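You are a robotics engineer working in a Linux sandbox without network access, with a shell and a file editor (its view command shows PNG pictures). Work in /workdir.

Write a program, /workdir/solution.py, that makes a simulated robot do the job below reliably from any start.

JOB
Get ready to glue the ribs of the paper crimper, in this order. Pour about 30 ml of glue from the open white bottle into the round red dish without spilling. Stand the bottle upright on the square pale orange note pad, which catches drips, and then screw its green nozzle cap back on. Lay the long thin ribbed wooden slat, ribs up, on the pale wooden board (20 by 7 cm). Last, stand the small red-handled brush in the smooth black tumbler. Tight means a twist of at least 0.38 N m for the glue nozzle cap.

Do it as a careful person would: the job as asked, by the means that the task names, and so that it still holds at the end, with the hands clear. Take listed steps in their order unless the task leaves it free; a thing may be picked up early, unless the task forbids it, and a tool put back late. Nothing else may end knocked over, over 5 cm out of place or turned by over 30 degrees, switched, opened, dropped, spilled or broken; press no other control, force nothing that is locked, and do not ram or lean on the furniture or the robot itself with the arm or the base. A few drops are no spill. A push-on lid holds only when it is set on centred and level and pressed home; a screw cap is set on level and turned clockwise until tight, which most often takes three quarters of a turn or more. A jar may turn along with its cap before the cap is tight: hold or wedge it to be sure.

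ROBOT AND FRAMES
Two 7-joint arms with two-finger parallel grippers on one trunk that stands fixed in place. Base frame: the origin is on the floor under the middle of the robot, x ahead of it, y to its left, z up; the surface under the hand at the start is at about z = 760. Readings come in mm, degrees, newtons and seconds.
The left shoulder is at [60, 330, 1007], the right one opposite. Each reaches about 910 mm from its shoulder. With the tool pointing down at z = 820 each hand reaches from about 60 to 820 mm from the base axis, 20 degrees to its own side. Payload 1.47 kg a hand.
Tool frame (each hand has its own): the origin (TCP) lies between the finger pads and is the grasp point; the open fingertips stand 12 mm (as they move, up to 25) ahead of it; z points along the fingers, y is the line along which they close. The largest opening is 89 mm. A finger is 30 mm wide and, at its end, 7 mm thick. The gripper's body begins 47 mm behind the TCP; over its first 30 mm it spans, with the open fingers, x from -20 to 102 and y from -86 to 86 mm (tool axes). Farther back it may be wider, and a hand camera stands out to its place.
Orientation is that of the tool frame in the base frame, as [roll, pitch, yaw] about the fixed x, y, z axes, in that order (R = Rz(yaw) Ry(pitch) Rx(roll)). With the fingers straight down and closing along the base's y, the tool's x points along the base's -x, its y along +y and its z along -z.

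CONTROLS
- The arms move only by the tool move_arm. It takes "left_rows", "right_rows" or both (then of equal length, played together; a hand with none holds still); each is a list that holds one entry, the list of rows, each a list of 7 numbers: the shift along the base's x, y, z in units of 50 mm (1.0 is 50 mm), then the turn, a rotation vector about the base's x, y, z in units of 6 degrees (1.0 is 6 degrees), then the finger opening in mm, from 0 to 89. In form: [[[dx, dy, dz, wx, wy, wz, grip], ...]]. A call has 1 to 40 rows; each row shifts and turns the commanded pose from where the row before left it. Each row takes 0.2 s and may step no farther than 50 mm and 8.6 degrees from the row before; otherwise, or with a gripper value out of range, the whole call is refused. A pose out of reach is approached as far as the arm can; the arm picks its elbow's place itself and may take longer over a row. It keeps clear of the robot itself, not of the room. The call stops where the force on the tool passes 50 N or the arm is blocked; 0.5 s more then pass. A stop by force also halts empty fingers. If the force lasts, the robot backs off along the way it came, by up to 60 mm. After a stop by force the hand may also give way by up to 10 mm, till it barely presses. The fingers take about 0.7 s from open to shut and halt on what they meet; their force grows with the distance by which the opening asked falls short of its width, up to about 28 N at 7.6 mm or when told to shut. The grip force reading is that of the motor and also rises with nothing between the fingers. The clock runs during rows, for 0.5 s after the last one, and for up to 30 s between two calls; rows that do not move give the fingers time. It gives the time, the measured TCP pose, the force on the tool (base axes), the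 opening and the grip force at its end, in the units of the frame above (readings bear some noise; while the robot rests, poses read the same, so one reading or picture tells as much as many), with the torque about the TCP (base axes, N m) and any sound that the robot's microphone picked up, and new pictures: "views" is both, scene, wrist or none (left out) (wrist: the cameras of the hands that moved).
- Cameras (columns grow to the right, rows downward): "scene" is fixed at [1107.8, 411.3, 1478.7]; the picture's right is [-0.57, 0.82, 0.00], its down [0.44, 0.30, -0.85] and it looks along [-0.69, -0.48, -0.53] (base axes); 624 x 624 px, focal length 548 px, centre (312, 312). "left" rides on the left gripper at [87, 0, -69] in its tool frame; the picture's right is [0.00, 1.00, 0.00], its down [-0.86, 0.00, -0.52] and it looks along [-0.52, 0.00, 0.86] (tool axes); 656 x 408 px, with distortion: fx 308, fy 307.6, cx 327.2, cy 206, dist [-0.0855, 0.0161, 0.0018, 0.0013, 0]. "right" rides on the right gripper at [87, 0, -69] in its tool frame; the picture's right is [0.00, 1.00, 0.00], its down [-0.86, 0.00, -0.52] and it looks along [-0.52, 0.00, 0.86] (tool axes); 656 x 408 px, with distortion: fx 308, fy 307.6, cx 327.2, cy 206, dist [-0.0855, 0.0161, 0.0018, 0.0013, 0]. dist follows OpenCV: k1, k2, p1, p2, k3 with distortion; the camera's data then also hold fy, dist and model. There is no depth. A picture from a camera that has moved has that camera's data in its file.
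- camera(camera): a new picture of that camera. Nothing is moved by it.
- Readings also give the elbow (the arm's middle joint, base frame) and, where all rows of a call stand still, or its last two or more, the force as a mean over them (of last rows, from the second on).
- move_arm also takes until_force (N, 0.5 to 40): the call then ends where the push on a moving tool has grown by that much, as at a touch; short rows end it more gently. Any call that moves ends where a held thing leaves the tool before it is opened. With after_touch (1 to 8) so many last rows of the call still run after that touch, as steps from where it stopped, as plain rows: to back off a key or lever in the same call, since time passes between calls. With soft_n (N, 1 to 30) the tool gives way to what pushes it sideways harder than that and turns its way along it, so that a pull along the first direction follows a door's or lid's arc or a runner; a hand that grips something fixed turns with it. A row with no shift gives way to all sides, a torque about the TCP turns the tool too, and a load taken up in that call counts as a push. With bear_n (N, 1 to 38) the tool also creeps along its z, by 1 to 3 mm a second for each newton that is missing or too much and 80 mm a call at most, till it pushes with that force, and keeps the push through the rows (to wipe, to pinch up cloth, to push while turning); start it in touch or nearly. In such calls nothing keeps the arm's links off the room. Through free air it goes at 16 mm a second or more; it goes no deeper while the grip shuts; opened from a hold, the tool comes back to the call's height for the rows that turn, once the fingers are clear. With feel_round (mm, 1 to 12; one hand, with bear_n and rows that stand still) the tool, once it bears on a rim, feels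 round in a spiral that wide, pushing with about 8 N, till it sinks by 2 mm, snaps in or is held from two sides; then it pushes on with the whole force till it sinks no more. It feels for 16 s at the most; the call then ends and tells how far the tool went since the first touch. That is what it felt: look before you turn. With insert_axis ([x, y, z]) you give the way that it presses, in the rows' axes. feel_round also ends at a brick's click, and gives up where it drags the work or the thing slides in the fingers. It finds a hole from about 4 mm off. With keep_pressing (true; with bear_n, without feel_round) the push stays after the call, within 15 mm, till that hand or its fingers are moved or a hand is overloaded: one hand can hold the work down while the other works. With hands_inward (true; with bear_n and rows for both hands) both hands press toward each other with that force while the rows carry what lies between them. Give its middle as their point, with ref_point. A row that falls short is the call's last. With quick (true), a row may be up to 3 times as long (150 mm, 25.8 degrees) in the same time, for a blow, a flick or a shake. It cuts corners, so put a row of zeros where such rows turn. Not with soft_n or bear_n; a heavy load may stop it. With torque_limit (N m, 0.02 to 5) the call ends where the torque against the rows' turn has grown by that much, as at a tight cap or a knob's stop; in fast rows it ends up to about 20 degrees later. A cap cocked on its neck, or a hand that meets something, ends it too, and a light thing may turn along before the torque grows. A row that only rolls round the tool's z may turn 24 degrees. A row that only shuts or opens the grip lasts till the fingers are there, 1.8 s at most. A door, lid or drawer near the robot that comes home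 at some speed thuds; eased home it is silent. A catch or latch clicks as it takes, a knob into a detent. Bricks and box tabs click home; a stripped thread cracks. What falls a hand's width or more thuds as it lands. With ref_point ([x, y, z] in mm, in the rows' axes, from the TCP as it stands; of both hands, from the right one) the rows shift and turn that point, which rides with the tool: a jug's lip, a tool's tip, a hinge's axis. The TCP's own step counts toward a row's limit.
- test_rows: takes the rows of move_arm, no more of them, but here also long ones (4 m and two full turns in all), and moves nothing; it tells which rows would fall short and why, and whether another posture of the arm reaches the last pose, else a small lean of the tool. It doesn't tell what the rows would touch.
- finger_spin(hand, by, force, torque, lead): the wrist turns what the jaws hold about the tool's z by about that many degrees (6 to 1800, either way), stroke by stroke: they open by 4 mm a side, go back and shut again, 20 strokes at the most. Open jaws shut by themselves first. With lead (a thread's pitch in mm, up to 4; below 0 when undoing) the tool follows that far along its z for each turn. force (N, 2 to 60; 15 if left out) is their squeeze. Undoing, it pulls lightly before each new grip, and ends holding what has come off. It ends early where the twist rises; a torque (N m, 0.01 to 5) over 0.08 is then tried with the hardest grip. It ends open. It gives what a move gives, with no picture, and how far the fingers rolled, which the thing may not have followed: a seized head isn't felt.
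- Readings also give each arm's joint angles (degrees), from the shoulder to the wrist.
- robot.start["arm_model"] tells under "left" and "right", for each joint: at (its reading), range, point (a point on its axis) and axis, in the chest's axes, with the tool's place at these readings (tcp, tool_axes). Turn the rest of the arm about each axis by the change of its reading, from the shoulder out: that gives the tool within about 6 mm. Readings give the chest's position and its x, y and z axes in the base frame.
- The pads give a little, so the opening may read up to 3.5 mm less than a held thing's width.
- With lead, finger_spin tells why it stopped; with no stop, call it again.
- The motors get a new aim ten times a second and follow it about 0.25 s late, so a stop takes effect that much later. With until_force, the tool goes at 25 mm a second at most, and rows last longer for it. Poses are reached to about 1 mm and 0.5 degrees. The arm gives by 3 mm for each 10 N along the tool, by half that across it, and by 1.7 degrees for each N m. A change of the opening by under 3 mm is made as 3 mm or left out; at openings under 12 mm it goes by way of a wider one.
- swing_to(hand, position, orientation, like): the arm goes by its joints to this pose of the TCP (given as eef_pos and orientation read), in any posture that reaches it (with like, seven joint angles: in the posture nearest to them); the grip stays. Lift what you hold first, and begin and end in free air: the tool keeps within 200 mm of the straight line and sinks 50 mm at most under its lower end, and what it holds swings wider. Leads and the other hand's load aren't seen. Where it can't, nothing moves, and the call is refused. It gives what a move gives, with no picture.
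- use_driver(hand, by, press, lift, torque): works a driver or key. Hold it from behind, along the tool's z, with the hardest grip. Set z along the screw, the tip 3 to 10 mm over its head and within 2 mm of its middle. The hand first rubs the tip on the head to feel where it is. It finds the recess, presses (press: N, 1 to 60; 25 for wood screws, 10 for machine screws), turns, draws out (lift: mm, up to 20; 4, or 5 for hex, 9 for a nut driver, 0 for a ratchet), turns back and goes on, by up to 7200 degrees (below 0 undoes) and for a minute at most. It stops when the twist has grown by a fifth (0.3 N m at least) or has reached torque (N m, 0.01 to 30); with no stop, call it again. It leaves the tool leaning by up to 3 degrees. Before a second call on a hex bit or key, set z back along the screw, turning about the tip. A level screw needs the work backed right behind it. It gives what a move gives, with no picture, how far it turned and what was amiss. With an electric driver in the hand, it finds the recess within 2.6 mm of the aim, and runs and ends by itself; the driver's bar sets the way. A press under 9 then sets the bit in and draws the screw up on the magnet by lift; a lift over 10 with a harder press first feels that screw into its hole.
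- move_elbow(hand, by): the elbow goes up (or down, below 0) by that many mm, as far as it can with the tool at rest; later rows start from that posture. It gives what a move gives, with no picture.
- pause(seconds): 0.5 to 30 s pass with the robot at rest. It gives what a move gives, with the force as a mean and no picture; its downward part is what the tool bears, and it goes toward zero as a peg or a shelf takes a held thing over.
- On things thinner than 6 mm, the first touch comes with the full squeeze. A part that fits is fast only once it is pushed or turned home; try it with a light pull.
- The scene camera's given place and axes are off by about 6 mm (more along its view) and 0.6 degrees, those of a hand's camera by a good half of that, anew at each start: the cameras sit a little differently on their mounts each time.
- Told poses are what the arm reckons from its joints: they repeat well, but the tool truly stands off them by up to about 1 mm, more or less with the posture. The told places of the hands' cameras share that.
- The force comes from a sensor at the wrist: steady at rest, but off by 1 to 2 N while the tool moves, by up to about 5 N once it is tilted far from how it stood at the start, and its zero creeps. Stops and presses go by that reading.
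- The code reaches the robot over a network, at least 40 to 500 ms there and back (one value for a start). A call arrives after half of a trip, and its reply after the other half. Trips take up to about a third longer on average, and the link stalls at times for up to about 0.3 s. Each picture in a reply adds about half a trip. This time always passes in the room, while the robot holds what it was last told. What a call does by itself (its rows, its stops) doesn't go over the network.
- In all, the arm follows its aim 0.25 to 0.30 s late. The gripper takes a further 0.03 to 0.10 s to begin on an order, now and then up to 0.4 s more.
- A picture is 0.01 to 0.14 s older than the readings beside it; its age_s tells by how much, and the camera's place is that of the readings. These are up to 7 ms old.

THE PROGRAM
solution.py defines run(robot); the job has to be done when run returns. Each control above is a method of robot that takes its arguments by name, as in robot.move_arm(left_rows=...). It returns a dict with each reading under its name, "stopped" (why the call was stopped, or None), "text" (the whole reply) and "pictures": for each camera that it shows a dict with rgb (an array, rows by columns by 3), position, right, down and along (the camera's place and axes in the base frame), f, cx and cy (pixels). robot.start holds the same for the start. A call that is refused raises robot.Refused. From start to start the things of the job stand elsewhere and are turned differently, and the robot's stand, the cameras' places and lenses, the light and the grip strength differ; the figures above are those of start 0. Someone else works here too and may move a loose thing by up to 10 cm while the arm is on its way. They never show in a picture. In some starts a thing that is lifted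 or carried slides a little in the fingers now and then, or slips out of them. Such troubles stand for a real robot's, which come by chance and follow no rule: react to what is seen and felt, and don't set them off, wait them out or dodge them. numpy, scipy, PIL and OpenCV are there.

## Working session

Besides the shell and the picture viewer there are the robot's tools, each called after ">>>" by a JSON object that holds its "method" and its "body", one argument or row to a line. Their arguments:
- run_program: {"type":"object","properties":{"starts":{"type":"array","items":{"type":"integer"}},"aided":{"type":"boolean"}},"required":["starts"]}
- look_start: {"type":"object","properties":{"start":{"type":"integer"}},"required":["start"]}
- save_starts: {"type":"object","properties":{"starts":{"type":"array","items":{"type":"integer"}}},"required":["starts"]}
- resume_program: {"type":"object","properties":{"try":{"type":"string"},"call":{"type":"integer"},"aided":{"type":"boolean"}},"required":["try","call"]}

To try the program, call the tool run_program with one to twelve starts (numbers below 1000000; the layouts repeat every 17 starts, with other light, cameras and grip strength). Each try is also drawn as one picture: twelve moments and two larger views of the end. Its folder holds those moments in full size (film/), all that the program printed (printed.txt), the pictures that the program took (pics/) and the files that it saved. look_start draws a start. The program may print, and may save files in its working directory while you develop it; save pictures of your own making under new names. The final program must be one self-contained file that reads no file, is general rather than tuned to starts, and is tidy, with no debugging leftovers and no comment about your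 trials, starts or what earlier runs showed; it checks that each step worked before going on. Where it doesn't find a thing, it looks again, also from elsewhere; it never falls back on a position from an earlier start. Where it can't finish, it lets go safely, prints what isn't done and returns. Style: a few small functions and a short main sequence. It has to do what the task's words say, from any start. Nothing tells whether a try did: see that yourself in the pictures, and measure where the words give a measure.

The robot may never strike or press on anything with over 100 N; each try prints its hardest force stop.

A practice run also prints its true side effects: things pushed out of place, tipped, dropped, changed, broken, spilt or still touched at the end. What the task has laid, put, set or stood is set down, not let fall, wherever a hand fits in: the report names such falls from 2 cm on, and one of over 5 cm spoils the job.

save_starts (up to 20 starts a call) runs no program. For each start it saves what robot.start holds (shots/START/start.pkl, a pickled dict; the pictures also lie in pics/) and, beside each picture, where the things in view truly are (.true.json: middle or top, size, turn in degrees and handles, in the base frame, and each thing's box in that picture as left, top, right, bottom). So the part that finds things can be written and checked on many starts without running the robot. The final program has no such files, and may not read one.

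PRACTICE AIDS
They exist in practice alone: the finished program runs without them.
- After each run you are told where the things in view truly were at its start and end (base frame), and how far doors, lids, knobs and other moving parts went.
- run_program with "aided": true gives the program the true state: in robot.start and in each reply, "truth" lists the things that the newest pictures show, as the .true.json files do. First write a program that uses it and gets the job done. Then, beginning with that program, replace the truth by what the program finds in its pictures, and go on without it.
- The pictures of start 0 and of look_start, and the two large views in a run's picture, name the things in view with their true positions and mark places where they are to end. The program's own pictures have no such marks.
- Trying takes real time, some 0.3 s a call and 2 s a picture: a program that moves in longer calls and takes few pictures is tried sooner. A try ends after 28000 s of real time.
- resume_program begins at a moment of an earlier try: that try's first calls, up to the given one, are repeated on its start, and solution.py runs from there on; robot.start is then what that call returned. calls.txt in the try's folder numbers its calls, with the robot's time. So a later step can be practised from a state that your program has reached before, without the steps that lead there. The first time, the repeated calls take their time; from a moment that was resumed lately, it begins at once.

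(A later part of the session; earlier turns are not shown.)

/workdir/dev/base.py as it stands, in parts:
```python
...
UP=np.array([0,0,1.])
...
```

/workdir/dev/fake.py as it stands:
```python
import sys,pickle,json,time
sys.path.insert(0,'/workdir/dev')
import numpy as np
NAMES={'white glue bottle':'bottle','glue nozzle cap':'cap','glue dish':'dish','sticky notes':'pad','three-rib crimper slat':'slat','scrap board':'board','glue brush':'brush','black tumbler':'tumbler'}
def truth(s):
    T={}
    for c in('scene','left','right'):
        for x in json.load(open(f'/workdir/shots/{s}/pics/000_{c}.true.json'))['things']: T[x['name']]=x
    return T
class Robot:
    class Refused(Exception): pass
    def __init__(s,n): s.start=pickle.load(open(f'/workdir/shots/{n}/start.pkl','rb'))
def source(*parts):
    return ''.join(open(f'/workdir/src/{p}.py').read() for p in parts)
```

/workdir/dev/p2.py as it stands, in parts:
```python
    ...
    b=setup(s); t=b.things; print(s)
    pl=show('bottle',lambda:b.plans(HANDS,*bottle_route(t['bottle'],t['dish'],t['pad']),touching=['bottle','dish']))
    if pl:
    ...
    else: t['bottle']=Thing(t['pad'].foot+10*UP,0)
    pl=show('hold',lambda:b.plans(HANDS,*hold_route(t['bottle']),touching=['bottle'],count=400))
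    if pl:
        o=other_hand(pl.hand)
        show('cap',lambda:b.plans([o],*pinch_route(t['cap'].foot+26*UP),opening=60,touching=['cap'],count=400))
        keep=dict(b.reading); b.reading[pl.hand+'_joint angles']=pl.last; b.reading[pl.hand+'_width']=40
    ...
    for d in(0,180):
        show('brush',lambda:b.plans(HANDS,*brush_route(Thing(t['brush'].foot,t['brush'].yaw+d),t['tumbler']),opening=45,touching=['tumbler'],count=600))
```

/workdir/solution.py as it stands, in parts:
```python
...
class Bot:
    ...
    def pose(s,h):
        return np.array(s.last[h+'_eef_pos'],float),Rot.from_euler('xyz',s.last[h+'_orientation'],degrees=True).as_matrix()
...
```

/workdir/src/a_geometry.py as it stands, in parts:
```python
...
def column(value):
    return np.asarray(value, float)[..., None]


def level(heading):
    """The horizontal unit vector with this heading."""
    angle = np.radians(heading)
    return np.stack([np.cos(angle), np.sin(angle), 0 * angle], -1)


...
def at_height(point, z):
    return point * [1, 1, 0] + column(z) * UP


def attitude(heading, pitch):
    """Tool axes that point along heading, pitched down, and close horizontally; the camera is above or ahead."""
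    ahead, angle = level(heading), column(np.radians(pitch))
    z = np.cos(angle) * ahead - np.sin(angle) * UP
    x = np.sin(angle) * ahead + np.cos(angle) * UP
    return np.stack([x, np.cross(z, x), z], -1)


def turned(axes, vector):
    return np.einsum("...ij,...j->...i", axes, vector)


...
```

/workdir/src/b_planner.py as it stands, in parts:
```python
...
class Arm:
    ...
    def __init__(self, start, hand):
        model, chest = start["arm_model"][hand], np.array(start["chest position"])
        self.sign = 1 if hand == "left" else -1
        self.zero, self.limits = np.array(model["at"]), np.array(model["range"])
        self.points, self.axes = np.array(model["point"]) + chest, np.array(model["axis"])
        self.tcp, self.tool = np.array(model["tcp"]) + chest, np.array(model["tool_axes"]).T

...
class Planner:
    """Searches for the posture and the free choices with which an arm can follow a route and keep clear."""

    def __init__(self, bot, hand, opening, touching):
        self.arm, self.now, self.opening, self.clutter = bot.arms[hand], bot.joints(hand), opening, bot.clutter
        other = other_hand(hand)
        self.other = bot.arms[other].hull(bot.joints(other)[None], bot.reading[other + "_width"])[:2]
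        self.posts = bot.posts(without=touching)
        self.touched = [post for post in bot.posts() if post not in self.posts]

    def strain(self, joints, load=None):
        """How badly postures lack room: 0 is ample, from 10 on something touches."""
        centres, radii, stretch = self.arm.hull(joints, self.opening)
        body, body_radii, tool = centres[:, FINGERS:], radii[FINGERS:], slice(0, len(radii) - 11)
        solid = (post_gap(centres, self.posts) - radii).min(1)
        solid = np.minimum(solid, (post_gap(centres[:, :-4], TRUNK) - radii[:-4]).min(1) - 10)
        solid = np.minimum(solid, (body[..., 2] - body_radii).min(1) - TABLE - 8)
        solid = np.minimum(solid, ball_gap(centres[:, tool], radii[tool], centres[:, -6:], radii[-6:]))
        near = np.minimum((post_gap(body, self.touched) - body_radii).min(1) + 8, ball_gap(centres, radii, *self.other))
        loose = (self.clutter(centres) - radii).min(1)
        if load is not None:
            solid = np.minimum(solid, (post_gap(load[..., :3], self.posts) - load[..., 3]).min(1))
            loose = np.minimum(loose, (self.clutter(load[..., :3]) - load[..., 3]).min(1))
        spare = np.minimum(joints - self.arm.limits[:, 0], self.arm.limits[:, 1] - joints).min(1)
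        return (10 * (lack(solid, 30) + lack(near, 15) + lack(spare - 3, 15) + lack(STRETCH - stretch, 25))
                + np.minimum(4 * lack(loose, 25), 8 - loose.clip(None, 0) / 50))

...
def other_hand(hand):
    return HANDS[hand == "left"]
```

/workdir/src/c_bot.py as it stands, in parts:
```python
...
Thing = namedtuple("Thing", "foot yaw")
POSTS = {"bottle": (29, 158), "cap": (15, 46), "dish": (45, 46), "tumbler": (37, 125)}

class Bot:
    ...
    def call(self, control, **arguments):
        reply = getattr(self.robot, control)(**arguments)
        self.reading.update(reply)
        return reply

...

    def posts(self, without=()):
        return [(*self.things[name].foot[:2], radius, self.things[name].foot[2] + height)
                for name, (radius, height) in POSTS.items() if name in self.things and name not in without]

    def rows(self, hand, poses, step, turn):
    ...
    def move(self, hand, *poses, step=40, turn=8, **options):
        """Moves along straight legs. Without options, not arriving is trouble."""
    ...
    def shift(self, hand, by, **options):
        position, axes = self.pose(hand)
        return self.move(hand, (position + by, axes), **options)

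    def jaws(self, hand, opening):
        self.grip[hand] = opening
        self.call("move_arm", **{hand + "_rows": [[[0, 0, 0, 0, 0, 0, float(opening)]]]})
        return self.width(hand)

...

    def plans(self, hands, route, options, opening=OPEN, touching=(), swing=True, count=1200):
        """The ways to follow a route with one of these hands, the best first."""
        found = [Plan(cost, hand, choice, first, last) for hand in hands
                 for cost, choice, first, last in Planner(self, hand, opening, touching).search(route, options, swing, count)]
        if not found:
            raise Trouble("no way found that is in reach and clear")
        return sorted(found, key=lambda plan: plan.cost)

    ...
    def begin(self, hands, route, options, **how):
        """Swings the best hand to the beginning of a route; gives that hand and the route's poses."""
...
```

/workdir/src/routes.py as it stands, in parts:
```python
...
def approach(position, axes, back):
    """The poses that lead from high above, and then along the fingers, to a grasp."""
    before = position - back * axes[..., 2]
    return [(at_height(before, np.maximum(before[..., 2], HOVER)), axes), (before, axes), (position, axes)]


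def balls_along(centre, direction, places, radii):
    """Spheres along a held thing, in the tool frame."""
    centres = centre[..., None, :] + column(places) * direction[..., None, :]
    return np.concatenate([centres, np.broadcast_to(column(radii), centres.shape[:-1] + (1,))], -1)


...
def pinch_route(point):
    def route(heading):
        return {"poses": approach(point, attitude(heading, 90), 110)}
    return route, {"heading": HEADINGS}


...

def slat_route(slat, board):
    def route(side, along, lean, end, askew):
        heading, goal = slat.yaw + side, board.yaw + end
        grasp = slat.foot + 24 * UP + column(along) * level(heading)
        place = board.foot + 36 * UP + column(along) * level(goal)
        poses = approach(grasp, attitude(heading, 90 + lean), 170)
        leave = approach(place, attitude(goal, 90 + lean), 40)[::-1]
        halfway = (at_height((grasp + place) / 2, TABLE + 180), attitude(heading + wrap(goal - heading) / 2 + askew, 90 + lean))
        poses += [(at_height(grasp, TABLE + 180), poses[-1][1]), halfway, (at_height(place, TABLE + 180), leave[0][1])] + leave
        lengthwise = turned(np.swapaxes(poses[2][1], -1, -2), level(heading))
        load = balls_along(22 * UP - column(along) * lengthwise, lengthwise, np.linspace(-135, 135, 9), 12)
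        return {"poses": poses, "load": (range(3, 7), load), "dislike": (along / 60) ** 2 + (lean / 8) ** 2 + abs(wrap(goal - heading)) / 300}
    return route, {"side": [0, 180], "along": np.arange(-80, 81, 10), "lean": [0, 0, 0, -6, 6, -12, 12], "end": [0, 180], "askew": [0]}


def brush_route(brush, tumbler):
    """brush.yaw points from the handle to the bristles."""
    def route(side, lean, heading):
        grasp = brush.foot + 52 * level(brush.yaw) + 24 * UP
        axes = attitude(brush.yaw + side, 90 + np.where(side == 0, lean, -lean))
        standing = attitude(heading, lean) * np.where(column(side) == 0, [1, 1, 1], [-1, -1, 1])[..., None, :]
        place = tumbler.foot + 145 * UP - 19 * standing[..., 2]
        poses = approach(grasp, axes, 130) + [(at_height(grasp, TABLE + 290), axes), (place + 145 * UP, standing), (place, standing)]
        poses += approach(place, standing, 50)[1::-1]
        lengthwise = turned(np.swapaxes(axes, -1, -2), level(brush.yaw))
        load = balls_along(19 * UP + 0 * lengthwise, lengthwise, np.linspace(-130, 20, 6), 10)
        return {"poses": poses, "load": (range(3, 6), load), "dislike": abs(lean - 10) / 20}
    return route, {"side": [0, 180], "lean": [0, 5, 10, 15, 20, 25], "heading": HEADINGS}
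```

View /workdir/my/m.png

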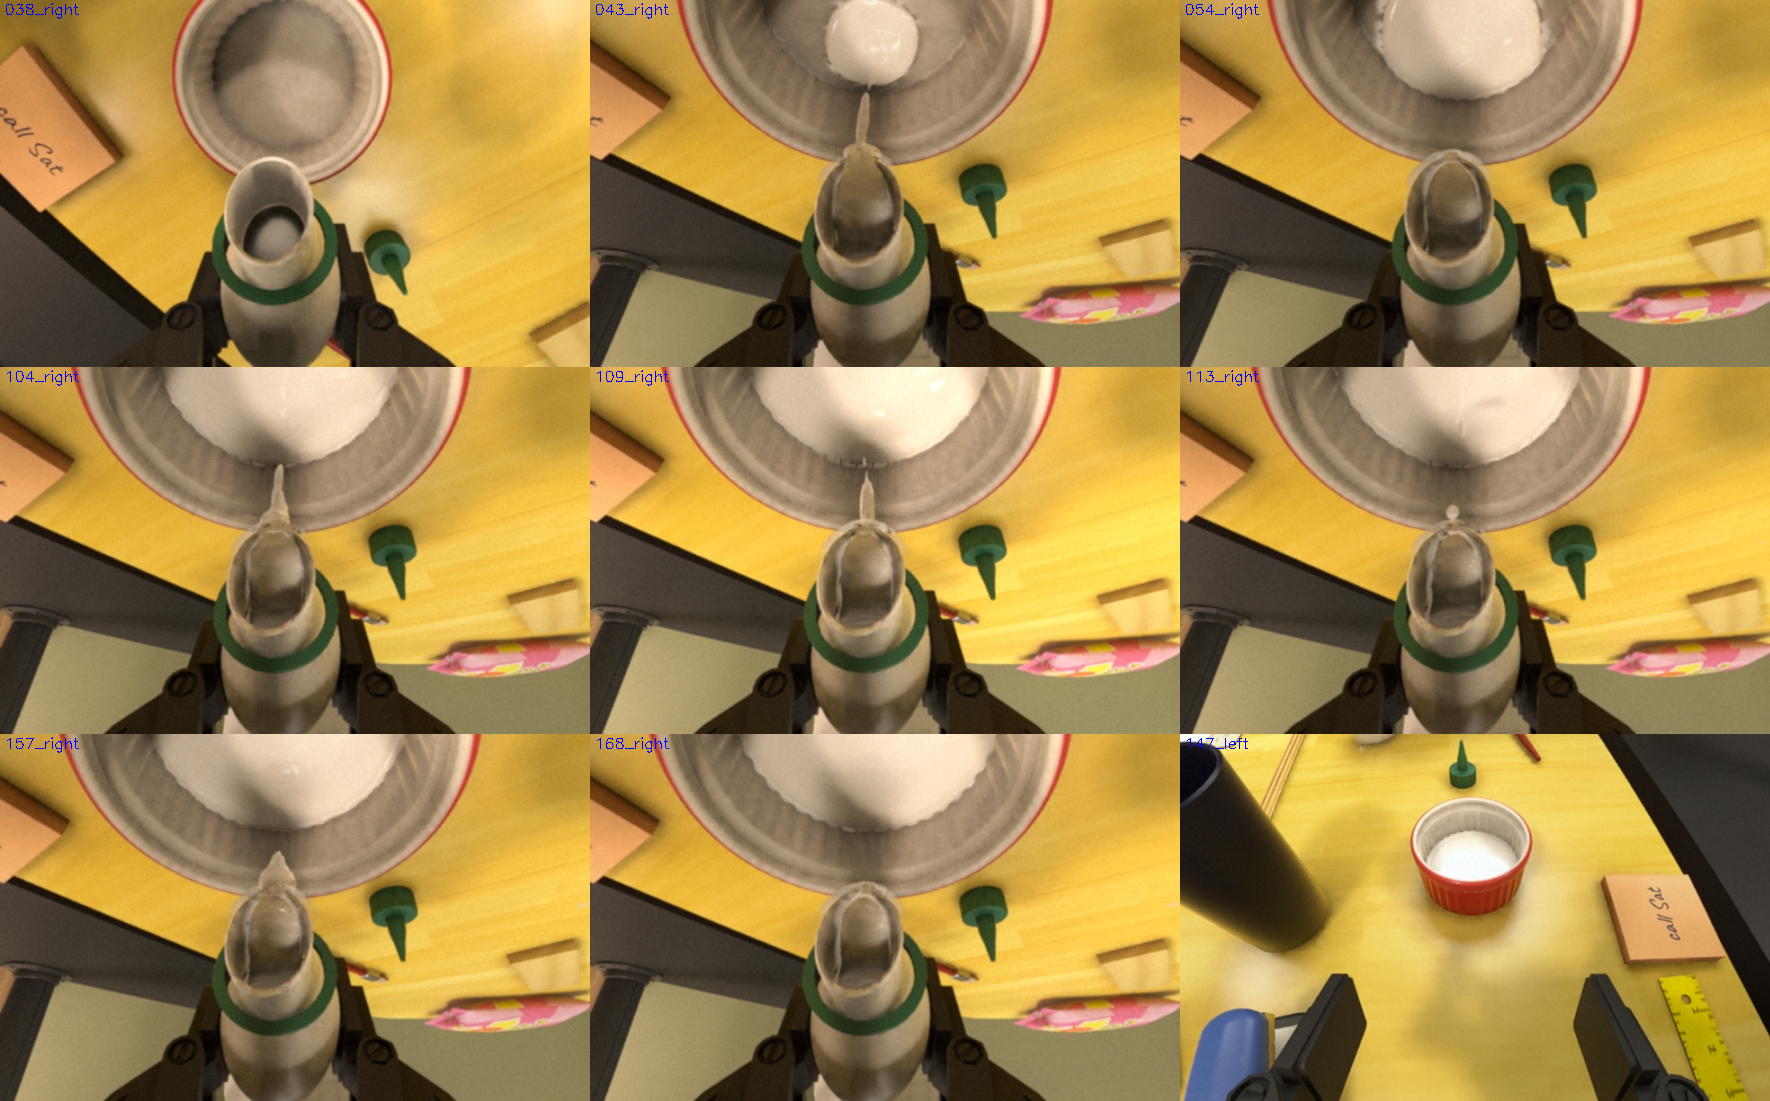

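```bash
cd /workdir && python - <<'E'
import re
s=open('src/b_planner.py').read()
s=s.replace('''    def __init__(self, bot, hand, opening, touching):''','''    def __init__(self, bot, hand, opening=OPEN, handled=None, into=None):''')
s=s.replace('''        self.posts = bot.posts(without=touching)
        self.touched = [post for post in bot.posts() if post not in self.posts]
''','''        self.posts = bot.posts(name for name in POSTS if name not in (handled, into))
        self.touched = bot.posts([into])
''')
s=s.replace('''        solid = np.minimum(solid, (body[..., 2] - body_radii).min(1) - TABLE - 8)
''','''        solid = np.minimum(solid, (body[..., 2] - body_radii).min(1) - TABLE)
''')
open('src/b_planner.py','w').write(s)
s=open('src/c_bot.py').read()
s=s.replace('''POSTS = {"bottle": (29, 158), "cap": (15, 46), "dish": (45, 46), "tumbler": (37, 125)}''','''POSTS = {"bottle": [(29, 90), (15, 158)], "cap": [(15, 46)], "dish": [(45, 46)], "tumbler": [(37, 125)]}''')
s=s.replace('''    def posts(self, without=()):
        return [(*self.things[name].foot[:2], radius, self.things[name].foot[2] + height)
                for name, (radius, height) in POSTS.items() if name in self.things and name not in without]
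''','''    def posts(self, names):
        return [(*self.things[name].foot[:2], radius, self.things[name].foot[2] + height)
                for name in names if name in self.things for radius, height in POSTS[name]]
''')
s=s.replace('''    def plans(self, hands, route, options, opening=OPEN, touching=(), swing=True, count=1200):''','''    def plans(self, hands, route, options, swing=True, count=600, **how):''')
s=s.replace('Planner(self, hand, opening, touching)','Planner(self, hand, **how)')
open('src/c_bot.py','w').write(s)
s=open('src/routes.py').read()
i=s.index('def slat_route'); j=s.index('def brush_route')
s=s[:i]+'''def slat_route(slat, board):
    def route(side, along, lean, end, slide, high):
        heading, goal = slat.yaw + side, board.yaw + end
        grasp = slat.foot + 24 * UP + column(along) * level(heading)
        place = board.foot + 36 * UP + column(along + slide) * level(goal)
        poses = approach(grasp, attitude(heading, 90 + lean), 170)
        leave = approach(place, attitude(goal, 90 + lean), 40)[::-1]
        poses += [(at_height(grasp, TABLE + high), poses[-1][1]), (at_height(place, TABLE + high), leave[0][1])] + leave
        lengthwise = turned(np.swapaxes(poses[2][1], -1, -2), level(heading))
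        load = balls_along(22 * UP - column(along) * lengthwise, lengthwise, np.linspace(-135, 135, 10), 11)
        return {"poses": poses, "load": (range(3, 6), load),
                "dislike": (along / 60) ** 2 + (lean / 8) ** 2 + (slide / 25) ** 2 + high / 500}
    return route, {"side": [0, 180], "along": np.arange(-80, 81, 10), "lean": [0, 0, 0, -6, 6, -12, 12], "end": [0, 180],
                   "slide": [0, 0, 0, -15, 15, -30, 30], "high": [70, 120, 170, 215]}


'''+s[j:]
open('src/routes.py','w').write(s)
s=open('dev/p2.py').read()
s=s.replace("touching=['bottle','dish']","handled='bottle',into='dish',count=1200").replace("touching=['bottle']","handled='bottle'").replace("touching=['cap']","handled='cap'").replace("touching=['tumbler']","into='tumbler'")
open('dev/p2.py','w').write(s)
E
cd dev; python p2.py | grep -v -e cap -e brush | cut -c1-170
```

```text
0
  bottle 3.0s cost 0.73 right {'side': 180, 'skew': -5, 'pitch': 30, 'to_dish': -10, 'to_pad': -30} [  19   49  -18   55   62  116 -123]
  hold   0.9s cost 1.46 right {'side': 180, 'skew': 5, 'pitch': 22} [  41    7  -20  122   78   72 -125]
   screw FAIL 0.6532731056213379
  slat   1.5s cost 0.53 right {'side': 180, 'along': 10, 'lean': 0, 'end': 180, 'slide': 0, 'high': 70} [-6 40 14 55 -9 87 99]
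1
  bottle 2.6s cost 0.43 left {'side': 0, 'skew': 0, 'pitch': 25, 'to_dish': -40, 'to_pad': 20} [ 88 -63 -77 150  -9  15 -61]
  hold   0.8s cost 1.03 left {'side': 0, 'skew': 0, 'pitch': 18} [ 78 -79 -76 160  -8  34 -72]
  screw  0.6s cost 5.85 right {'heading': 130} [ 75  -2 -25 112  -1  70 -79]
  slat   0.7s cost 0.44 right {'side': 0, 'along': 10, 'lean': 0, 'end': 0, 'slide': 0, 'high': 70} [  8  18  -1  86   0  75 107]
2
  bottle 2.8s cost 4.82 left {'side': 180, 'skew': -35, 'pitch': 25, 'to_dish': -120, 'to_pad': 90} [  34    6  -24  122  100   38 -119]
  hold   0.8s cost 1.01 right {'side': 0, 'skew': 0, 'pitch': 18} [112 -86 -82 104 -12  99 -86]
  screw  0.5s cost 4.45 left {'heading': 0} [ 21  23  46  87 -17  77  69]
  slat   0.8s cost 0.42 right {'side': 180, 'along': 0, 'lean': 0, 'end': 180, 'slide': 0, 'high': 70} [ 43  41 -33  56  21  88  27]
3
  bottle 1.6s cost 0.50 left {'side': 0, 'skew': 0, 'pitch': 25, 'to_dish': -10, 'to_pad': -60} [ -17   47   12   62   58   80 -106]
  hold   0.5s cost 1.16 right {'side': 180, 'skew': 0, 'pitch': 18} [  37   -6   27  136 -115   36  136]
  screw  0.3s cost 5.47 left {'heading': 70} [-38 -17  55 120  15  71  80]
  slat   1.2s cost 4.56 right {'side': 180, 'along': -30, 'lean': -6, 'end': 180, 'slide': 15, 'high': 215} [ 12  47 -34  47  30  92 -92]
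4
  bottle 2.1s cost 1.12 left {'side': 0, 'skew': -15, 'pitch': 25, 'to_dish': -60, 'to_pad': -80} [-59  46 115 157  48 -52 -68]
  hold   0.7s cost 3.22 left {'side': 0, 'skew': -10, 'pitch': 22} [ -19   57   59   65    4  130 -124]
   screw FAIL 0.41394782066345215
  slat   0.8s cost 0.38 right {'side': 180, 'along': 0, 'lean': 0, 'end': 0, 'slide': 0, 'high': 70} [-21  27  39  80 -17  79 -71]
5
  bottle 1.6s cost 0.53 left {'side': 180, 'skew': 5, 'pitch': 30, 'to_dish': 20, 'to_pad': -20} [  11  -38  -19  158   55   66 -113]
  hold   0.6s cost 1.31 left {'side': 180, 'skew': 0, 'pitch': 22} [  18  -10  -18  139   73   71 -126]
   screw FAIL 0.3812682628631592
  slat   1.0s cost 6.69 left {'side': 0, 'along': 40, 'lean': 12, 'end': 0, 'slide': 0, 'high': 215} [-11  58  69  46 -43  92 123]
6
  bottle 2.9s cost 1.13 left {'side': 180, 'skew': -15, 'pitch': 30, 'to_dish': -10, 'to_pad': -100} [ -83  -52   47  151   74  122 -137]
  hold   0.7s cost 3.21 right {'side': 180, 'skew': -15, 'pitch': 22} [ -20   40   58   93   20  108 -124]
   screw FAIL 0.34713172912597656
  slat   1.0s cost 0.54 right {'side': 0, 'along': -10, 'lean': 0, 'end': 180, 'slide': 0, 'high': 70} [ 24  39  -6  54   4  87 -65]
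7
  bottle 3.4s cost 0.69 right {'side': 180, 'skew': 0, 'pitch': 25, 'to_dish': 40, 'to_pad': -50} [ 40  38  39  83 -83 100 120]
  hold   0.8s cost 1.09 right {'side': 180, 'skew': 0, 'pitch': 18} [ 89  11  -5 116 -53 104 137]
  screw  0.5s cost 5.88 left {'heading': 0} [ 66   6 -14 103   2  71  51]
  slat   0.9s cost 2.55 right {'side': 180, 'along': -70, 'lean': -6, 'end': 180, 'slide': 0, 'high': 170} [  8  41  22  55 -15  80  11]
8
  bottle 2.4s cost 1.12 right {'side': 180, 'skew': 15, 'pitch': 25, 'to_dish': 80, 'to_pad': 40} [ -87  -42   61  146  106   84 -116]
  hold   0.6s cost 1.25 right {'side': 180, 'skew': -5, 'pitch': 18} [  39   24  -21   99   63  109 -135]
  screw  0.4s cost 5.46 left {'heading': 10} [ 35 -26   8 135   4  71  51]
  slat   0.6s cost 0.47 right {'side': 0, 'along': 0, 'lean': 0, 'end': 180, 'slide': 0, 'high': 70} [ 39  42 -58  66  35  88  79]
9
  bottle 2.5s cost 4.86 left {'side': 0, 'skew': 15, 'pitch': 35, 'to_dish': -40, 'to_pad': -50} [-80  -4 143 129  98 -37 -65]
  hold   0.7s cost 1.07 left {'side': 0, 'skew': 0, 'pitch': 18} [  96  -31  -72  141   49   64 -121]
  screw  0.5s cost 6.17 right {'heading': 100} [ 87 -31 -27 135 -14  73 -33]
  slat   1.6s cost 0.66 right {'side': 180, 'along': -30, 'lean': 0, 'end': 0, 'slide': 0, 'high': 70} [ 12  39   8  55  -5  86 -77]
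10
  bottle 3.3s cost 2.59 left {'side': 180, 'skew': 25, 'pitch': 30, 'to_dish': 20, 'to_pad': -20} [ 18  42  47  80 -91  86 109]
  hold   0.7s cost 2.44 left {'side': 0, 'skew': -5, 'pitch': 26} [  19   46   17   59   26  129 -137]
   screw FAIL 0.3524315357208252
  slat   1.1s cost 0.65 right {'side': 0, 'along': -30, 'lean': 0, 'end': 180, 'slide': 0, 'high': 70} [ 38  41 -35  57  22  87  17]
11
  bottle 2.6s cost 0.55 right {'side': 0, 'skew': -5, 'pitch': 25, 'to_dish': 60, 'to_pad': -40} [  17   41  -21   73   83   77 -108]
  hold   0.7s cost 1.01 right {'side': 0, 'skew': 0, 'pitch': 18} [ -24    6    7  123   55  101 -137]
  screw  0.5s cost 4.40 left {'heading': -30} [ 69  22 -20  83   7  77  19]
  slat   0.6s cost 0.48 right {'side': 180, 'along': 0, 'lean': 0, 'end': 0, 'slide': 0, 'high': 120} [ 19  37  -2  57   1  85 -63]
12
  bottle 2.9s cost 1.65 left {'side': 180, 'skew': -15, 'pitch': 30, 'to_dish': 20, 'to_pad': 90} [ 92  31 -27  88 -52  66 107]
  hold   0.9s cost 3.35 right {'side': 180, 'skew': -15, 'pitch': 26} [  58    1  -27  126   67   78 -125]
   screw FAIL 0.38324713706970215
  slat   1.0s cost 0.42 right {'side': 180, 'along': 10, 'lean': 0, 'end': 180, 'slide': 0, 'high': 70} [ 28  30 -10  69   5  81 -73]
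13
  bottle 3.0s cost 1.03 right {'side': 180, 'skew': 15, 'pitch': 30, 'to_dish': 10, 'to_pad': 40} [ 60  12  34 110 -48 106 139]
  hold   0.7s cost 1.33 right {'side': 180, 'skew': -5, 'pitch': 18} [ 14   0  72 131 -74  81 130]
  screw  0.6s cost 5.10 left {'heading': 40} [-11 -10  47 117   8  70  73]
  slat   0.7s cost 0.57 right {'side': 0, 'along': -20, 'lean': 0, 'end': 180, 'slide': 0, 'high': 70} [ 44  41 -50  63  30  88 -83]
14
  bottle 2.7s cost 3.45 left {'side': 0, 'skew': -35, 'pitch': 30, 'to_dish': 30, 'to_pad': -80} [-95 -43 143  74 -37  78 105]
  hold   0.8s cost 1.93 left {'side': 180, 'skew': 5, 'pitch': 26} [   4   28   10   88   38  114 -136]
   screw FAIL 0.3329448699951172
  slat   0.8s cost 0.51 right {'side': 180, 'along': 10, 'lean': 0, 'end': 0, 'slide': 0, 'high': 120} [ 12  34   5  62  -3  83 -63]
15
  bottle 2.9s cost 4.16 left {'side': 0, 'skew': -30, 'pitch': 25, 'to_dish': 0, 'to_pad': 0} [  27   37  -26   82   85   78 -112]
  hold   0.6s cost 1.06 left {'side': 0, 'skew': 0, 'pitch': 18} [ 46 -65 -66 163  24  25 -91]
   screw FAIL 0.22293877601623535
  slat   1.0s cost 8.26 right {'side': 0, 'along': -10, 'lean': 0, 'end': 0, 'slide': 0, 'high': 70} [  6  49   0  37   0  94 -89]
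16
  bottle 2.3s cost 0.57 left {'side': 0, 'skew': 5, 'pitch': 25, 'to_dish': 0, 'to_pad': 0} [ -30   -3   11  128   43  106 -143]
  hold   0.6s cost 1.07 left {'side': 0, 'skew': 0, 'pitch': 18} [109 -79 -87  96  -7  96 -90]
  screw  0.5s cost 5.89 right {'heading': 100} [ 43  38  19  58 -12  86 -41]
  slat   0.7s cost 0.41 right {'side': 0, 'along': -10, 'lean': 0, 'end': 180, 'slide': 0, 'high': 70} [ 18  26 -12  76   5  79 -93]
```

```bash
cd /workdir && cat > src/dev_log.py <<'E'

import pickle, time, traceback
NAMES={'white glue bottle':'bottle','glue nozzle cap':'cap','glue dish':'dish','sticky notes':'pad','three-rib crimper slat':'slat','scrap board':'board','glue brush':'brush','black tumbler':'tumbler'}
LOG=[]; TRUTH={}
def note(rep):
    t=rep.get('truth')
    if t:
        for x in (t['things'] if isinstance(t,dict) else t): TRUTH[NAMES.get(x['name'],x['name'])]=x
def snap(bot,cam,tag):
    rep=bot.call('camera',camera=cam); note(rep)
    p=rep['pictures'][cam]
    LOG.append(dict(tag=tag,cam=cam,pic=p,truth={k:dict(v) for k,v in TRUTH.items()},reading={k:v for k,v in bot.reading.items() if k not in('pictures','truth','text','arm_model')}))
    return p
def true_things(bot):
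    for n in NAMES.values():
        if n in TRUTH:
            x=TRUTH[n]; bot.things[n]=Thing(np.array([*x['centre'][:2],x['foot_top_z'][0]]),x.get('yaw',0))
def show(tag,bot,h):
    r=bot.reading
    print(tag,h,'t',r['time'],r[h+'_eef_pos'],r[h+'_orientation'],'F',r[h+'_contact_force'],'T',r[h+'_torque'],'w',r[h+'_width'],r[h+'_grip_force'],'q',r[h+'_joint angles'],r['stopped'],[l for l in r['text'].split('\n') if not l.startswith(('left','right','time','chest'))])
def dump(): pickle.dump(LOG,open('log.pkl','wb'))
E
cat > src/x1.py <<'E'

def go_to(bot,hand,position,pitch,headings=(-20,-10,0,10,20)):
    def route(heading): return {'poses':[(np.array(position,float),attitude(heading,pitch))],'dislike':abs(heading)/30}
    bot.begin([hand],route,{'heading':list(headings)},count=200)
def park(bot,hand):
    go_to(bot,hand,[330,500*bot.arms[hand].sign,1100],90)
def survey(bot):
    for x,y in((290,260),(460,150),(640,170)):
        for hand in HANDS:
            go_to(bot,hand,[x,y*bot.arms[hand].sign,1030],60); snap(bot,hand,'survey')
    snap(bot,'scene','survey')
def cap_test(bot):
    t=bot.things; bottle=t['bottle']
    def hold(side,skew,pitch):
        heading=bottle.yaw+side+skew
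        return {"poses":approach(bottle.foot+52*UP-10*level(heading),attitude(heading,pitch),90),"dislike":(skew/12)**2+abs(pitch-15)/3}
    opts={"side":[0,180],"skew":np.arange(-20,21,5),"pitch":[12,15,18]}
    holder=bot.plans(HANDS,hold,opts,handled='bottle')[0].hand; capper=other_hand(holder)
    plan,poses=bot.begin([capper],*pinch_route(t['cap'].foot+26.5*UP),opening=60,handled='cap')
    snap(bot,capper,'cap hover'); bot.grip[capper]=60; bot.move(capper,poses[1]); snap(bot,capper,'cap pre')
    bot.move(capper,poses[2],step=25); snap(bot,capper,'cap at'); bot.jaws(capper,0); show('cap grip',bot,capper); snap(bot,capper,'cap grip')
    bot.move(capper,poses[0]); snap(bot,capper,'cap held'); print(TRUTH['cap']); t.pop('cap'); park(bot,capper)
    plan,poses=bot.begin([holder],hold,opts,handled='bottle'); print(plan)
    snap(bot,holder,'bottle hover'); bot.move(holder,poses[1]); snap(bot,holder,'bottle pre'); bot.move(holder,poses[2],step=25)
    snap(bot,holder,'bottle at'); bot.jaws(holder,0); show('hold',bot,holder); snap(bot,holder,'bottle grip'); print(TRUTH['bottle']); true_things(bot); t.pop('cap',None)
    top=t['bottle'].foot+(126+26.5)*UP
    hh=bottle.yaw+plan.choice['side']+plan.choice['skew']
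    def screw(side):
        return {'poses':approach(top+10*UP,attitude(hh+side,90),80)+[(top+10*UP,attitude(hh+side+d,90)) for d in(45,-45)]}
    plan,poses=bot.begin([capper],screw,{'side':[0,180]},opening=32,handled='bottle'); print(plan)
    snap(bot,capper,'neck high'); bot.move(capper,poses[2],step=20); show('over',bot,capper)
    snap(bot,capper,'neck near'); snap(bot,holder,'neck near'); snap(bot,'scene','neck near'); print(TRUTH['cap'],TRUTH['bottle'])
    bot.move(capper,poses[3]); show('start',bot,capper); snap(bot,holder,'neck start')
    bot.shift(capper,-30*UP,step=2,until_force=4); show('touch',bot,capper); show('touch',bot,holder); snap(bot,holder,'neck touch'); snap(bot,capper,'neck touch'); print(TRUTH['cap'],TRUTH['bottle'])
    for k in range(7):
        p,R=bot.pose(capper)
        bot.move(capper,(p,attitude(hh+plan.choice['side']-45,90)),turn=6,bear_n=5,torque_limit=0.5); show(f'stroke{k}',bot,capper)
        stop=bot.reading['stopped']; snap(bot,holder,'stroke'); print(TRUTH['cap'],TRUTH['bottle'])
        bot.jaws(capper,38)
        if stop: break
        bot.move(capper,(bot.pose(capper)[0],attitude(hh+plan.choice['side']+45,90))); show('back',bot,capper); bot.jaws(capper,0); show('regrip',bot,capper)
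    bot.move(capper,(bot.pose(capper)[0],attitude(hh+plan.choice['side'],90)))
    bot.jaws(capper,50); bot.shift(capper,100*UP); snap(bot,holder,'capped'); snap(bot,capper,'capped'); park(bot,capper)
    bot.jaws(holder,OPEN); p,R=bot.pose(holder); bot.move(holder,*approach(p,R,90)[1::-1]); snap(bot,holder,'capped far'); print(TRUTH['cap'],TRUTH['bottle']); park(bot,holder)
    true_things(bot); t.pop('cap',None)
def slat_test(bot):
    t=bot.things
    plan,poses=bot.begin(HANDS,*slat_route(t['slat'],t['board']),opening=45); h=plan.hand; print(plan)
    bot.grip[h]=OPEN; snap(bot,h,'slat hover'); bot.move(h,poses[1]); snap(bot,h,'slat pre'); bot.grip[h]=36
    bot.move(h,(poses[2][0]+8*UP,poses[2][1]),step=30); snap(bot,h,'slat near'); show('near',bot,h)
    bot.shift(h,-16*UP,step=2,until_force=3); show('touch',bot,h)
    bot.shift(h,1.5*UP); show('backed',bot,h); bot.jaws(h,0); show('grip',bot,h); snap(bot,h,'slat grip')
    low=bot.pose(h)[0][2]
    bot.move(h,poses[3],step=25); show('lift',bot,h); snap(bot,h,'slat held'); print(TRUTH['slat'])
    bot.move(h,poses[4],step=30); snap(bot,h,'slat over'); print(TRUTH['slat'])
    bot.move(h,(at_height(poses[5][0],low+18),poses[5][1]),step=25); bot.shift(h,-14*UP,step=2,until_force=2); show('down',bot,h); print(low)
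    bot.jaws(h,40); bot.move(h,*poses[6:]); bot.jaws(h,OPEN); snap(bot,h,'slat laid'); print(TRUTH['slat'],TRUTH['board']); park(bot,h)
def brush_test(bot):
    t=bot.things
    plan,poses=bot.begin(HANDS,*brush_route(t['brush'],t['tumbler']),opening=45,into='tumbler'); h=plan.hand; print(plan)
    snap(bot,h,'brush hover'); bot.move(h,poses[1]); snap(bot,h,'brush pre'); bot.grip[h]=36
    bot.move(h,(poses[2][0]+10*UP,poses[2][1]),step=30); snap(bot,h,'brush near')
    bot.shift(h,-16*UP,step=2,until_force=3); show('touch',bot,h)
    bot.shift(h,2.5*UP); bot.jaws(h,0); show('grip',bot,h); snap(bot,h,'brush grip')
    bot.move(h,poses[3]); snap(bot,h,'brush held'); print(TRUTH['brush'])
    bot.move(h,poses[4]); snap(bot,h,'brush over'); snap(bot,'scene','brush over'); print(TRUTH['brush'])
    bot.move(h,(poses[5][0]+20*UP,poses[5][1]),step=25); snap(bot,h,'brush in'); bot.shift(h,-28*UP,step=2,until_force=2); show('down',bot,h); snap(bot,'scene','brush in'); print(TRUTH['brush'])
    bot.jaws(h,50); bot.move(h,*poses[6:]); bot.jaws(h,OPEN); snap(bot,h,'brush stood'); print(TRUTH['brush'],TRUTH['tumbler']); park(bot,h)
def run(robot):
    bot=Bot(robot); note(robot.start); true_things(bot)
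    survey(bot); true_things(bot)
    for h in HANDS: park(bot,h)
    for f in(cap_test,slat_test,brush_test):
        try: f(bot)
        except Exception:
            traceback.print_exc(); print(traceback.format_exc())
            for h in HANDS:
                try: bot.jaws(h,60); bot.shift(h,UP*(HOVER-bot.pose(h)[0][2]).clip(0)); bot.jaws(h,OPEN); park(bot,h)
                except Exception: print(traceback.format_exc())
    dump()
E
cat > build.sh <<'E'
#!/bin/bash
cd /workdir/src; cat $(for p in "$@"; do echo $p.py; done) > ../solution.py; python -m py_compile ../solution.py && wc -l ../solution.py
E
chmod +x build.sh; ./build.sh a_geometry b_planner c_bot routes dev_log x1
```

```text
537 ../solution.py
```

>>> {"method": "run_program", "body": {
  "starts": [22,23],
  "aided": true
}}

```text
start 22: the program ran to its end; ended at 150 s after 114 calls; force stops 0; side effects: none; picture: runs/006_start22/film.png
truly, at the start (base frame, mm): white glue bottle middle [371.0, 104.0, 823.0], turned 93.0 degrees; glue dish middle [414.0, 291.0, 783.0], turned 158.0 degrees; sticky notes middle [458.0, 39.0, 765.0], turned 85.0 degrees; three-rib crimper slat middle [701.0, 38.0, 762.0], turned 90.0 degrees; scrap board middle [527.0, -140.0, 766.0], turned 85.0 degrees; glue brush middle [336.0, -236.0, 765.0], turned 68.0 degrees; black tumbler middle [634.0, -48.0, 823.0], turned -79.0 degrees; glue nozzle cap middle [410.0, -50.0, 783.0], turned 90.0 degrees; stapler arm middle [535.0, 271.0, 801.0], turned to -0.0 degrees (shut 0.0, open 9.0)
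truly, at the end (base frame, mm): white glue bottle middle [370.0, 104.0, 823.0], turned 93.0 degrees; glue dish middle [414.0, 291.0, 783.0], turned 158.0 degrees; sticky notes middle [458.0, 39.0, 765.0], turned 85.0 degrees; three-rib crimper slat middle [526.0, -141.0, 774.0], turned 85.0 degrees; scrap board middle [527.0, -140.0, 766.0], turned 85.0 degrees; glue brush middle [374.0, -252.0, 765.0], turned 100.0 degrees; black tumbler middle [631.0, -50.0, 823.0], turned -77.0 degrees; glue stick middle [430.0, 480.0, 804.0], turned 90.0 degrees; bone folder middle [340.0, 530.0, 763.0], turned 90.0 degrees; finished prop bag middle [500.0, -600.0, 783.0]; yardstick middle [270.0, 650.0, 761.0], turned 90.0 degrees; stapler arm middle [535.0, 271.0, 801.0], turned to -0.0 degrees (shut 0.0, open 9.0); stapler middle [535.0, 270.0, 776.0], turned 98.0 degrees
truly, parts that move: stapler arm turns from 0 (shut) to 9 (open) degrees: -0 at the start, -0 to -0 on the way, -0 at the end; binder clip handle turns from 0 (shut) to 42 (open) degrees: -0 at the start, -0 to -0 on the way, -0 at the end; binder clip handle turns from 0 (shut) to 42 (open) degrees: -0 at the start, -0 to -0 on the way, -0 at the end; binder clip handle turns from 0 (shut) to 42 (open) degrees: -0 at the start, -0 to -0 on the way, -0 at the end; spring clamp arm turns from 0 (shut) to 36 (open) degrees: -0 at the start, -0 to -0 on the way, -0 at the end
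orce on the tool changed by as much as was asked; the commanded pose now lies on the row's line, as far along as the tool got ["stopped in row 5 (left hand): the force on the tool changed by as much as was asked; the commanded pose now lies on the row's line, as far along as the tool got"]
787.3
{'name': 'three-rib crimper slat', 'centre': [526.0, -141.0, 774.0], 'size': [292.0, 20.0, 5.0], 'yaw': 85.0, 'tilt': 0, 'foot_top_z': [772.0, 777.0]} {'name': 'scrap board', 'centre': [527.0, -140.0, 766.0], 'size': [200.0, 60.0, 12.0], 'yaw': 85.0, 'tilt': 0, 'foot_top_z': [760.0, 772.0]}
Plan(cost=np.float64(0.2382830137158879), hand='left', choice={'side': np.int64(180), 'lean': np.int64(10), 'heading': np.int64(30)}, joints=array([ 15.16571905,  22.61617672,  49.33038153,  90.99191852,
        -9.99155993,  67.60949657, -47.41814967]), last=array([ 45.78421263,  38.55158349,  19.79196978,  85.05293597,
       -91.06708439,  92.40989776, -57.81328481]))
touch left t 128.7 [356.8, -188.2, 793.9] [179.9, -10.3, -112.3] F [0.4, 0.5, 0.4] T [-0.11, 0.03, 0.0] w 35.7 0.2 q [24.9, 40.0, 37.7, 102.7, -22.6, 40.3, -40.9] stopped in row 3 (left hand): the force on the tool changed by as much as was asked; the commanded pose now lies on the row's line, as far along as the tool got ["stopped in row 3 (left hand): the force on the tool changed by as much as was asked; the commanded pose now lies on the row's line, as far along as the tool got"]
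grip left t 131.5 [355.0, -188.6, 796.2] [179.9, -10.2, -111.8] F [0.5, 0.4, 0.0] T [-0.06, 0.08, -0.01] w 0.0 23.4 q [25.0, 39.6, 37.7, 102.9, -22.4, 40.3, -40.4] None []
{'name': 'glue brush', 'centre': [374.0, -252.0, 765.0], 'size': [165.0, 16.0, 10.0], 'yaw': 100.0, 'tilt': 0, 'foot_top_z': [760.0, 770.0]}
{'name': 'glue brush', 'centre': [374.0, -252.0, 765.0], 'size': [165.0, 16.0, 10.0], 'yaw': 100.0, 'tilt': 0, 'foot_top_z': [760.0, 770.0]}
down left t 143.3 [617.0, -56.5, 899.7] [179.3, 79.9, -150.6] F [0.4, -0.7, 0.2] T [-0.03, 0.03, 0.09] w 0.0 22.6 q [44.4, 48.9, 14.5, 84.1, -94.4, 86.2, -49.0] None []
{'name': 'glue brush', 'centre': [374.0, -252.0, 765.0], 'size': [165.0, 16.0, 10.0], 'yaw': 100.0, 'tilt': 0, 'foot_top_z': [760.0, 770.0]}
{'name': 'glue brush', 'centre': [374.0, -252.0, 765.0], 'size': [165.0, 16.0, 10.0], 'yaw': 100.0, 'tilt': 0, 'foot_top_z': [760.0, 770.0]} {'name': 'black tumbler', 'centre': [631.0, -50.0, 823.0], 'size': [74.0, 72.0, 125.0], 'yaw': -77.0, 'tilt': 0, 'foot_top_z': [760.0, 885.0]}

start 23: the program ran to its end; ended at 153 s after 113 calls; force stops 0; side effects: none; picture: runs/006_start23/film.png
truly, at the start (base frame, mm): white glue bottle middle [367.0, 136.0, 823.0], turned 113.0 degrees; glue dish middle [401.0, 401.0, 783.0], turned -158.0 degrees; sticky notes middle [257.0, -21.0, 765.0], turned -27.0 degrees; three-rib crimper slat middle [668.0, -90.0, 762.0], turned 84.0 degrees; scrap board middle [526.0, -296.0, 766.0], turned 118.0 degrees; glue brush middle [345.0, -223.0, 765.0], turned -119.0 degrees; black tumbler middle [556.0, 125.0, 823.0], turned 1.0 degrees; glue nozzle cap middle [410.0, 0.0, 783.0], turned 90.0 degrees
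truly, at the end (base frame, mm): white glue bottle middle [367.0, 137.0, 823.0], turned 112.0 degrees; glue dish middle [401.0, 401.0, 783.0], turned -158.0 degrees; sticky notes middle [257.0, -21.0, 765.0], turned -27.0 degrees; three-rib crimper slat middle [527.0, -296.0, 774.0], turned 118.0 degrees; scrap board middle [526.0, -296.0, 766.0], turned 118.0 degrees; glue brush middle [553.0, 117.0, 843.0], turned -153.0 degrees; black tumbler middle [556.0, 125.0, 823.0], turned 1.0 degrees; glue stick cap middle [430.0, 530.0, 842.0], turned 90.0 degrees; glue stick middle [430.0, 530.0, 804.0], turned 90.0 degrees; bone folder middle [340.0, 580.0, 763.0], turned 90.0 degrees; finished prop bag middle [500.0, -550.0, 783.0]; yardstick middle [270.0, 700.0, 761.0], turned 90.0 degrees; stapler arm middle [535.0, 321.0, 801.0], turned to -0.0 degrees (shut 0.0, open 9.0); stapler middle [535.0, 320.0, 776.0], turned 98.0 degrees; glue nozzle cap middle [367.0, 137.0, 897.0], turned -64.0 degrees; binder clip handle middle [612.0, 411.0, 779.0], turned to -0.0 degrees (shut 0.0, open 42.0)
truly, parts that move: stapler arm turns from 0 (shut) to 9 (open) degrees: -0 at the start, -0 to -0 on the way, -0 at the end; binder clip handle turns from 0 (shut) to 42 (open) degrees: -0 at the start, -0 to -0 on the way, -0 at the end; binder clip handle turns from 0 (shut) to 42 (open) degrees: -0 at the start, -0 to -0 on the way, -0 at the end; binder clip handle turns from 0 (shut) to 42 (open) degrees: -0 at the start, -0 to -0 on the way, -0 at the end
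 -296.0, 774.0], 'size': [292.0, 20.0, 5.0], 'yaw': 118.0, 'tilt': 0, 'foot_top_z': [772.0, 777.0]} {'name': 'scrap board', 'centre': [526.0, -296.0, 766.0], 'size': [200.0, 60.0, 12.0], 'yaw': 118.0, 'tilt': 0, 'foot_top_z': [760.0, 772.0]}
Plan(cost=np.float64(0.9374072122011652), hand='right', choice={'side': np.int64(180), 'lean': np.int64(5), 'heading': np.int64(30)}, joints=array([-103.23184705,   72.76032785,  139.55127516,  145.36771428,
        -38.41206792,   94.76248126,   -6.12613999]), last=array([ -73.56512212,   -8.68601762,  121.7857606 ,  130.61042966,
       -152.50139514,   40.92194088,  -12.08967304]))
touch right t 129.2 [320.4, -268.4, 785.8] [179.9, -4.7, 61.3] F [0.3, -0.1, 0.4] T [0.03, 0.03, 0.01] w 35.6 0.0 q [-102.8, 70.4, 96.9, 165.0, -78.3, 68.2, 0.4] stopped in row 7 (right hand): the force on the tool changed by as much as was asked; the commanded pose now lies on the row's line, as far along as the tool got ["stopped in row 7 (right hand): the force on the tool changed by as much as was asked; the commanded pose now lies on the row's line, as far along as the tool got"]
grip right t 131.5 [320.4, -268.4, 788.3] [179.7, -4.9, 61.1] F [-0.1, 0.0, 0.3] T [0.03, -0.05, 0.0] w 16.0 27.7 q [-103.3, 70.6, 97.7, 165.3, -77.9, 68.3, 0.4] None []
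{'name': 'glue brush', 'centre': [344.0, -222.0, 1027.0], 'size': [165.0, 16.0, 10.0], 'yaw': -119.0, 'tilt': 0, 'foot_top_z': [1021.0, 1033.0]}
{'name': 'glue brush', 'centre': [561.0, 128.0, 999.0], 'size': [165.0, 16.0, 10.0], 'yaw': -150.0, 'tilt': 92, 'foot_top_z': [916.0, 1081.0]}
down right t 144.6 [540.0, 115.2, 901.9] [-179.7, 85.1, -149.8] F [0.3, -0.4, 0.4] T [0.07, -0.05, 0.1] w 16.0 27.6 q [-86.1, -37.6, 132.2, 120.2, -154.4, 45.3, 11.6] stopped in row 15 (right hand): the force on the tool changed by as much as was asked; the commanded pose now lies on the row's line, as far along as the tool got ["stopped in row 15 (right hand): the force on the tool changed by as much as was asked; the commanded pose now lies on the row's line, as far along as the tool got"]
{'name': 'glue brush', 'centre': [561.0, 128.0, 849.0], 'size': [165.0, 16.0, 10.0], 'yaw': -157.0, 'tilt': 91, 'foot_top_z': [766.0, 931.0]}
{'name': 'glue brush', 'centre': [553.0, 117.0, 843.0], 'size': [165.0, 16.0, 10.0], 'yaw': -153.0, 'tilt': 92, 'foot_top_z': [764.0, 922.0]} {'name': 'black tumbler', 'centre': [556.0, 125.0, 823.0], 'size': [74.0, 72.0, 125.0], 'yaw': 1.0, 'tilt': 0, 'foot_top_z': [760.0, 885.0]}
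```

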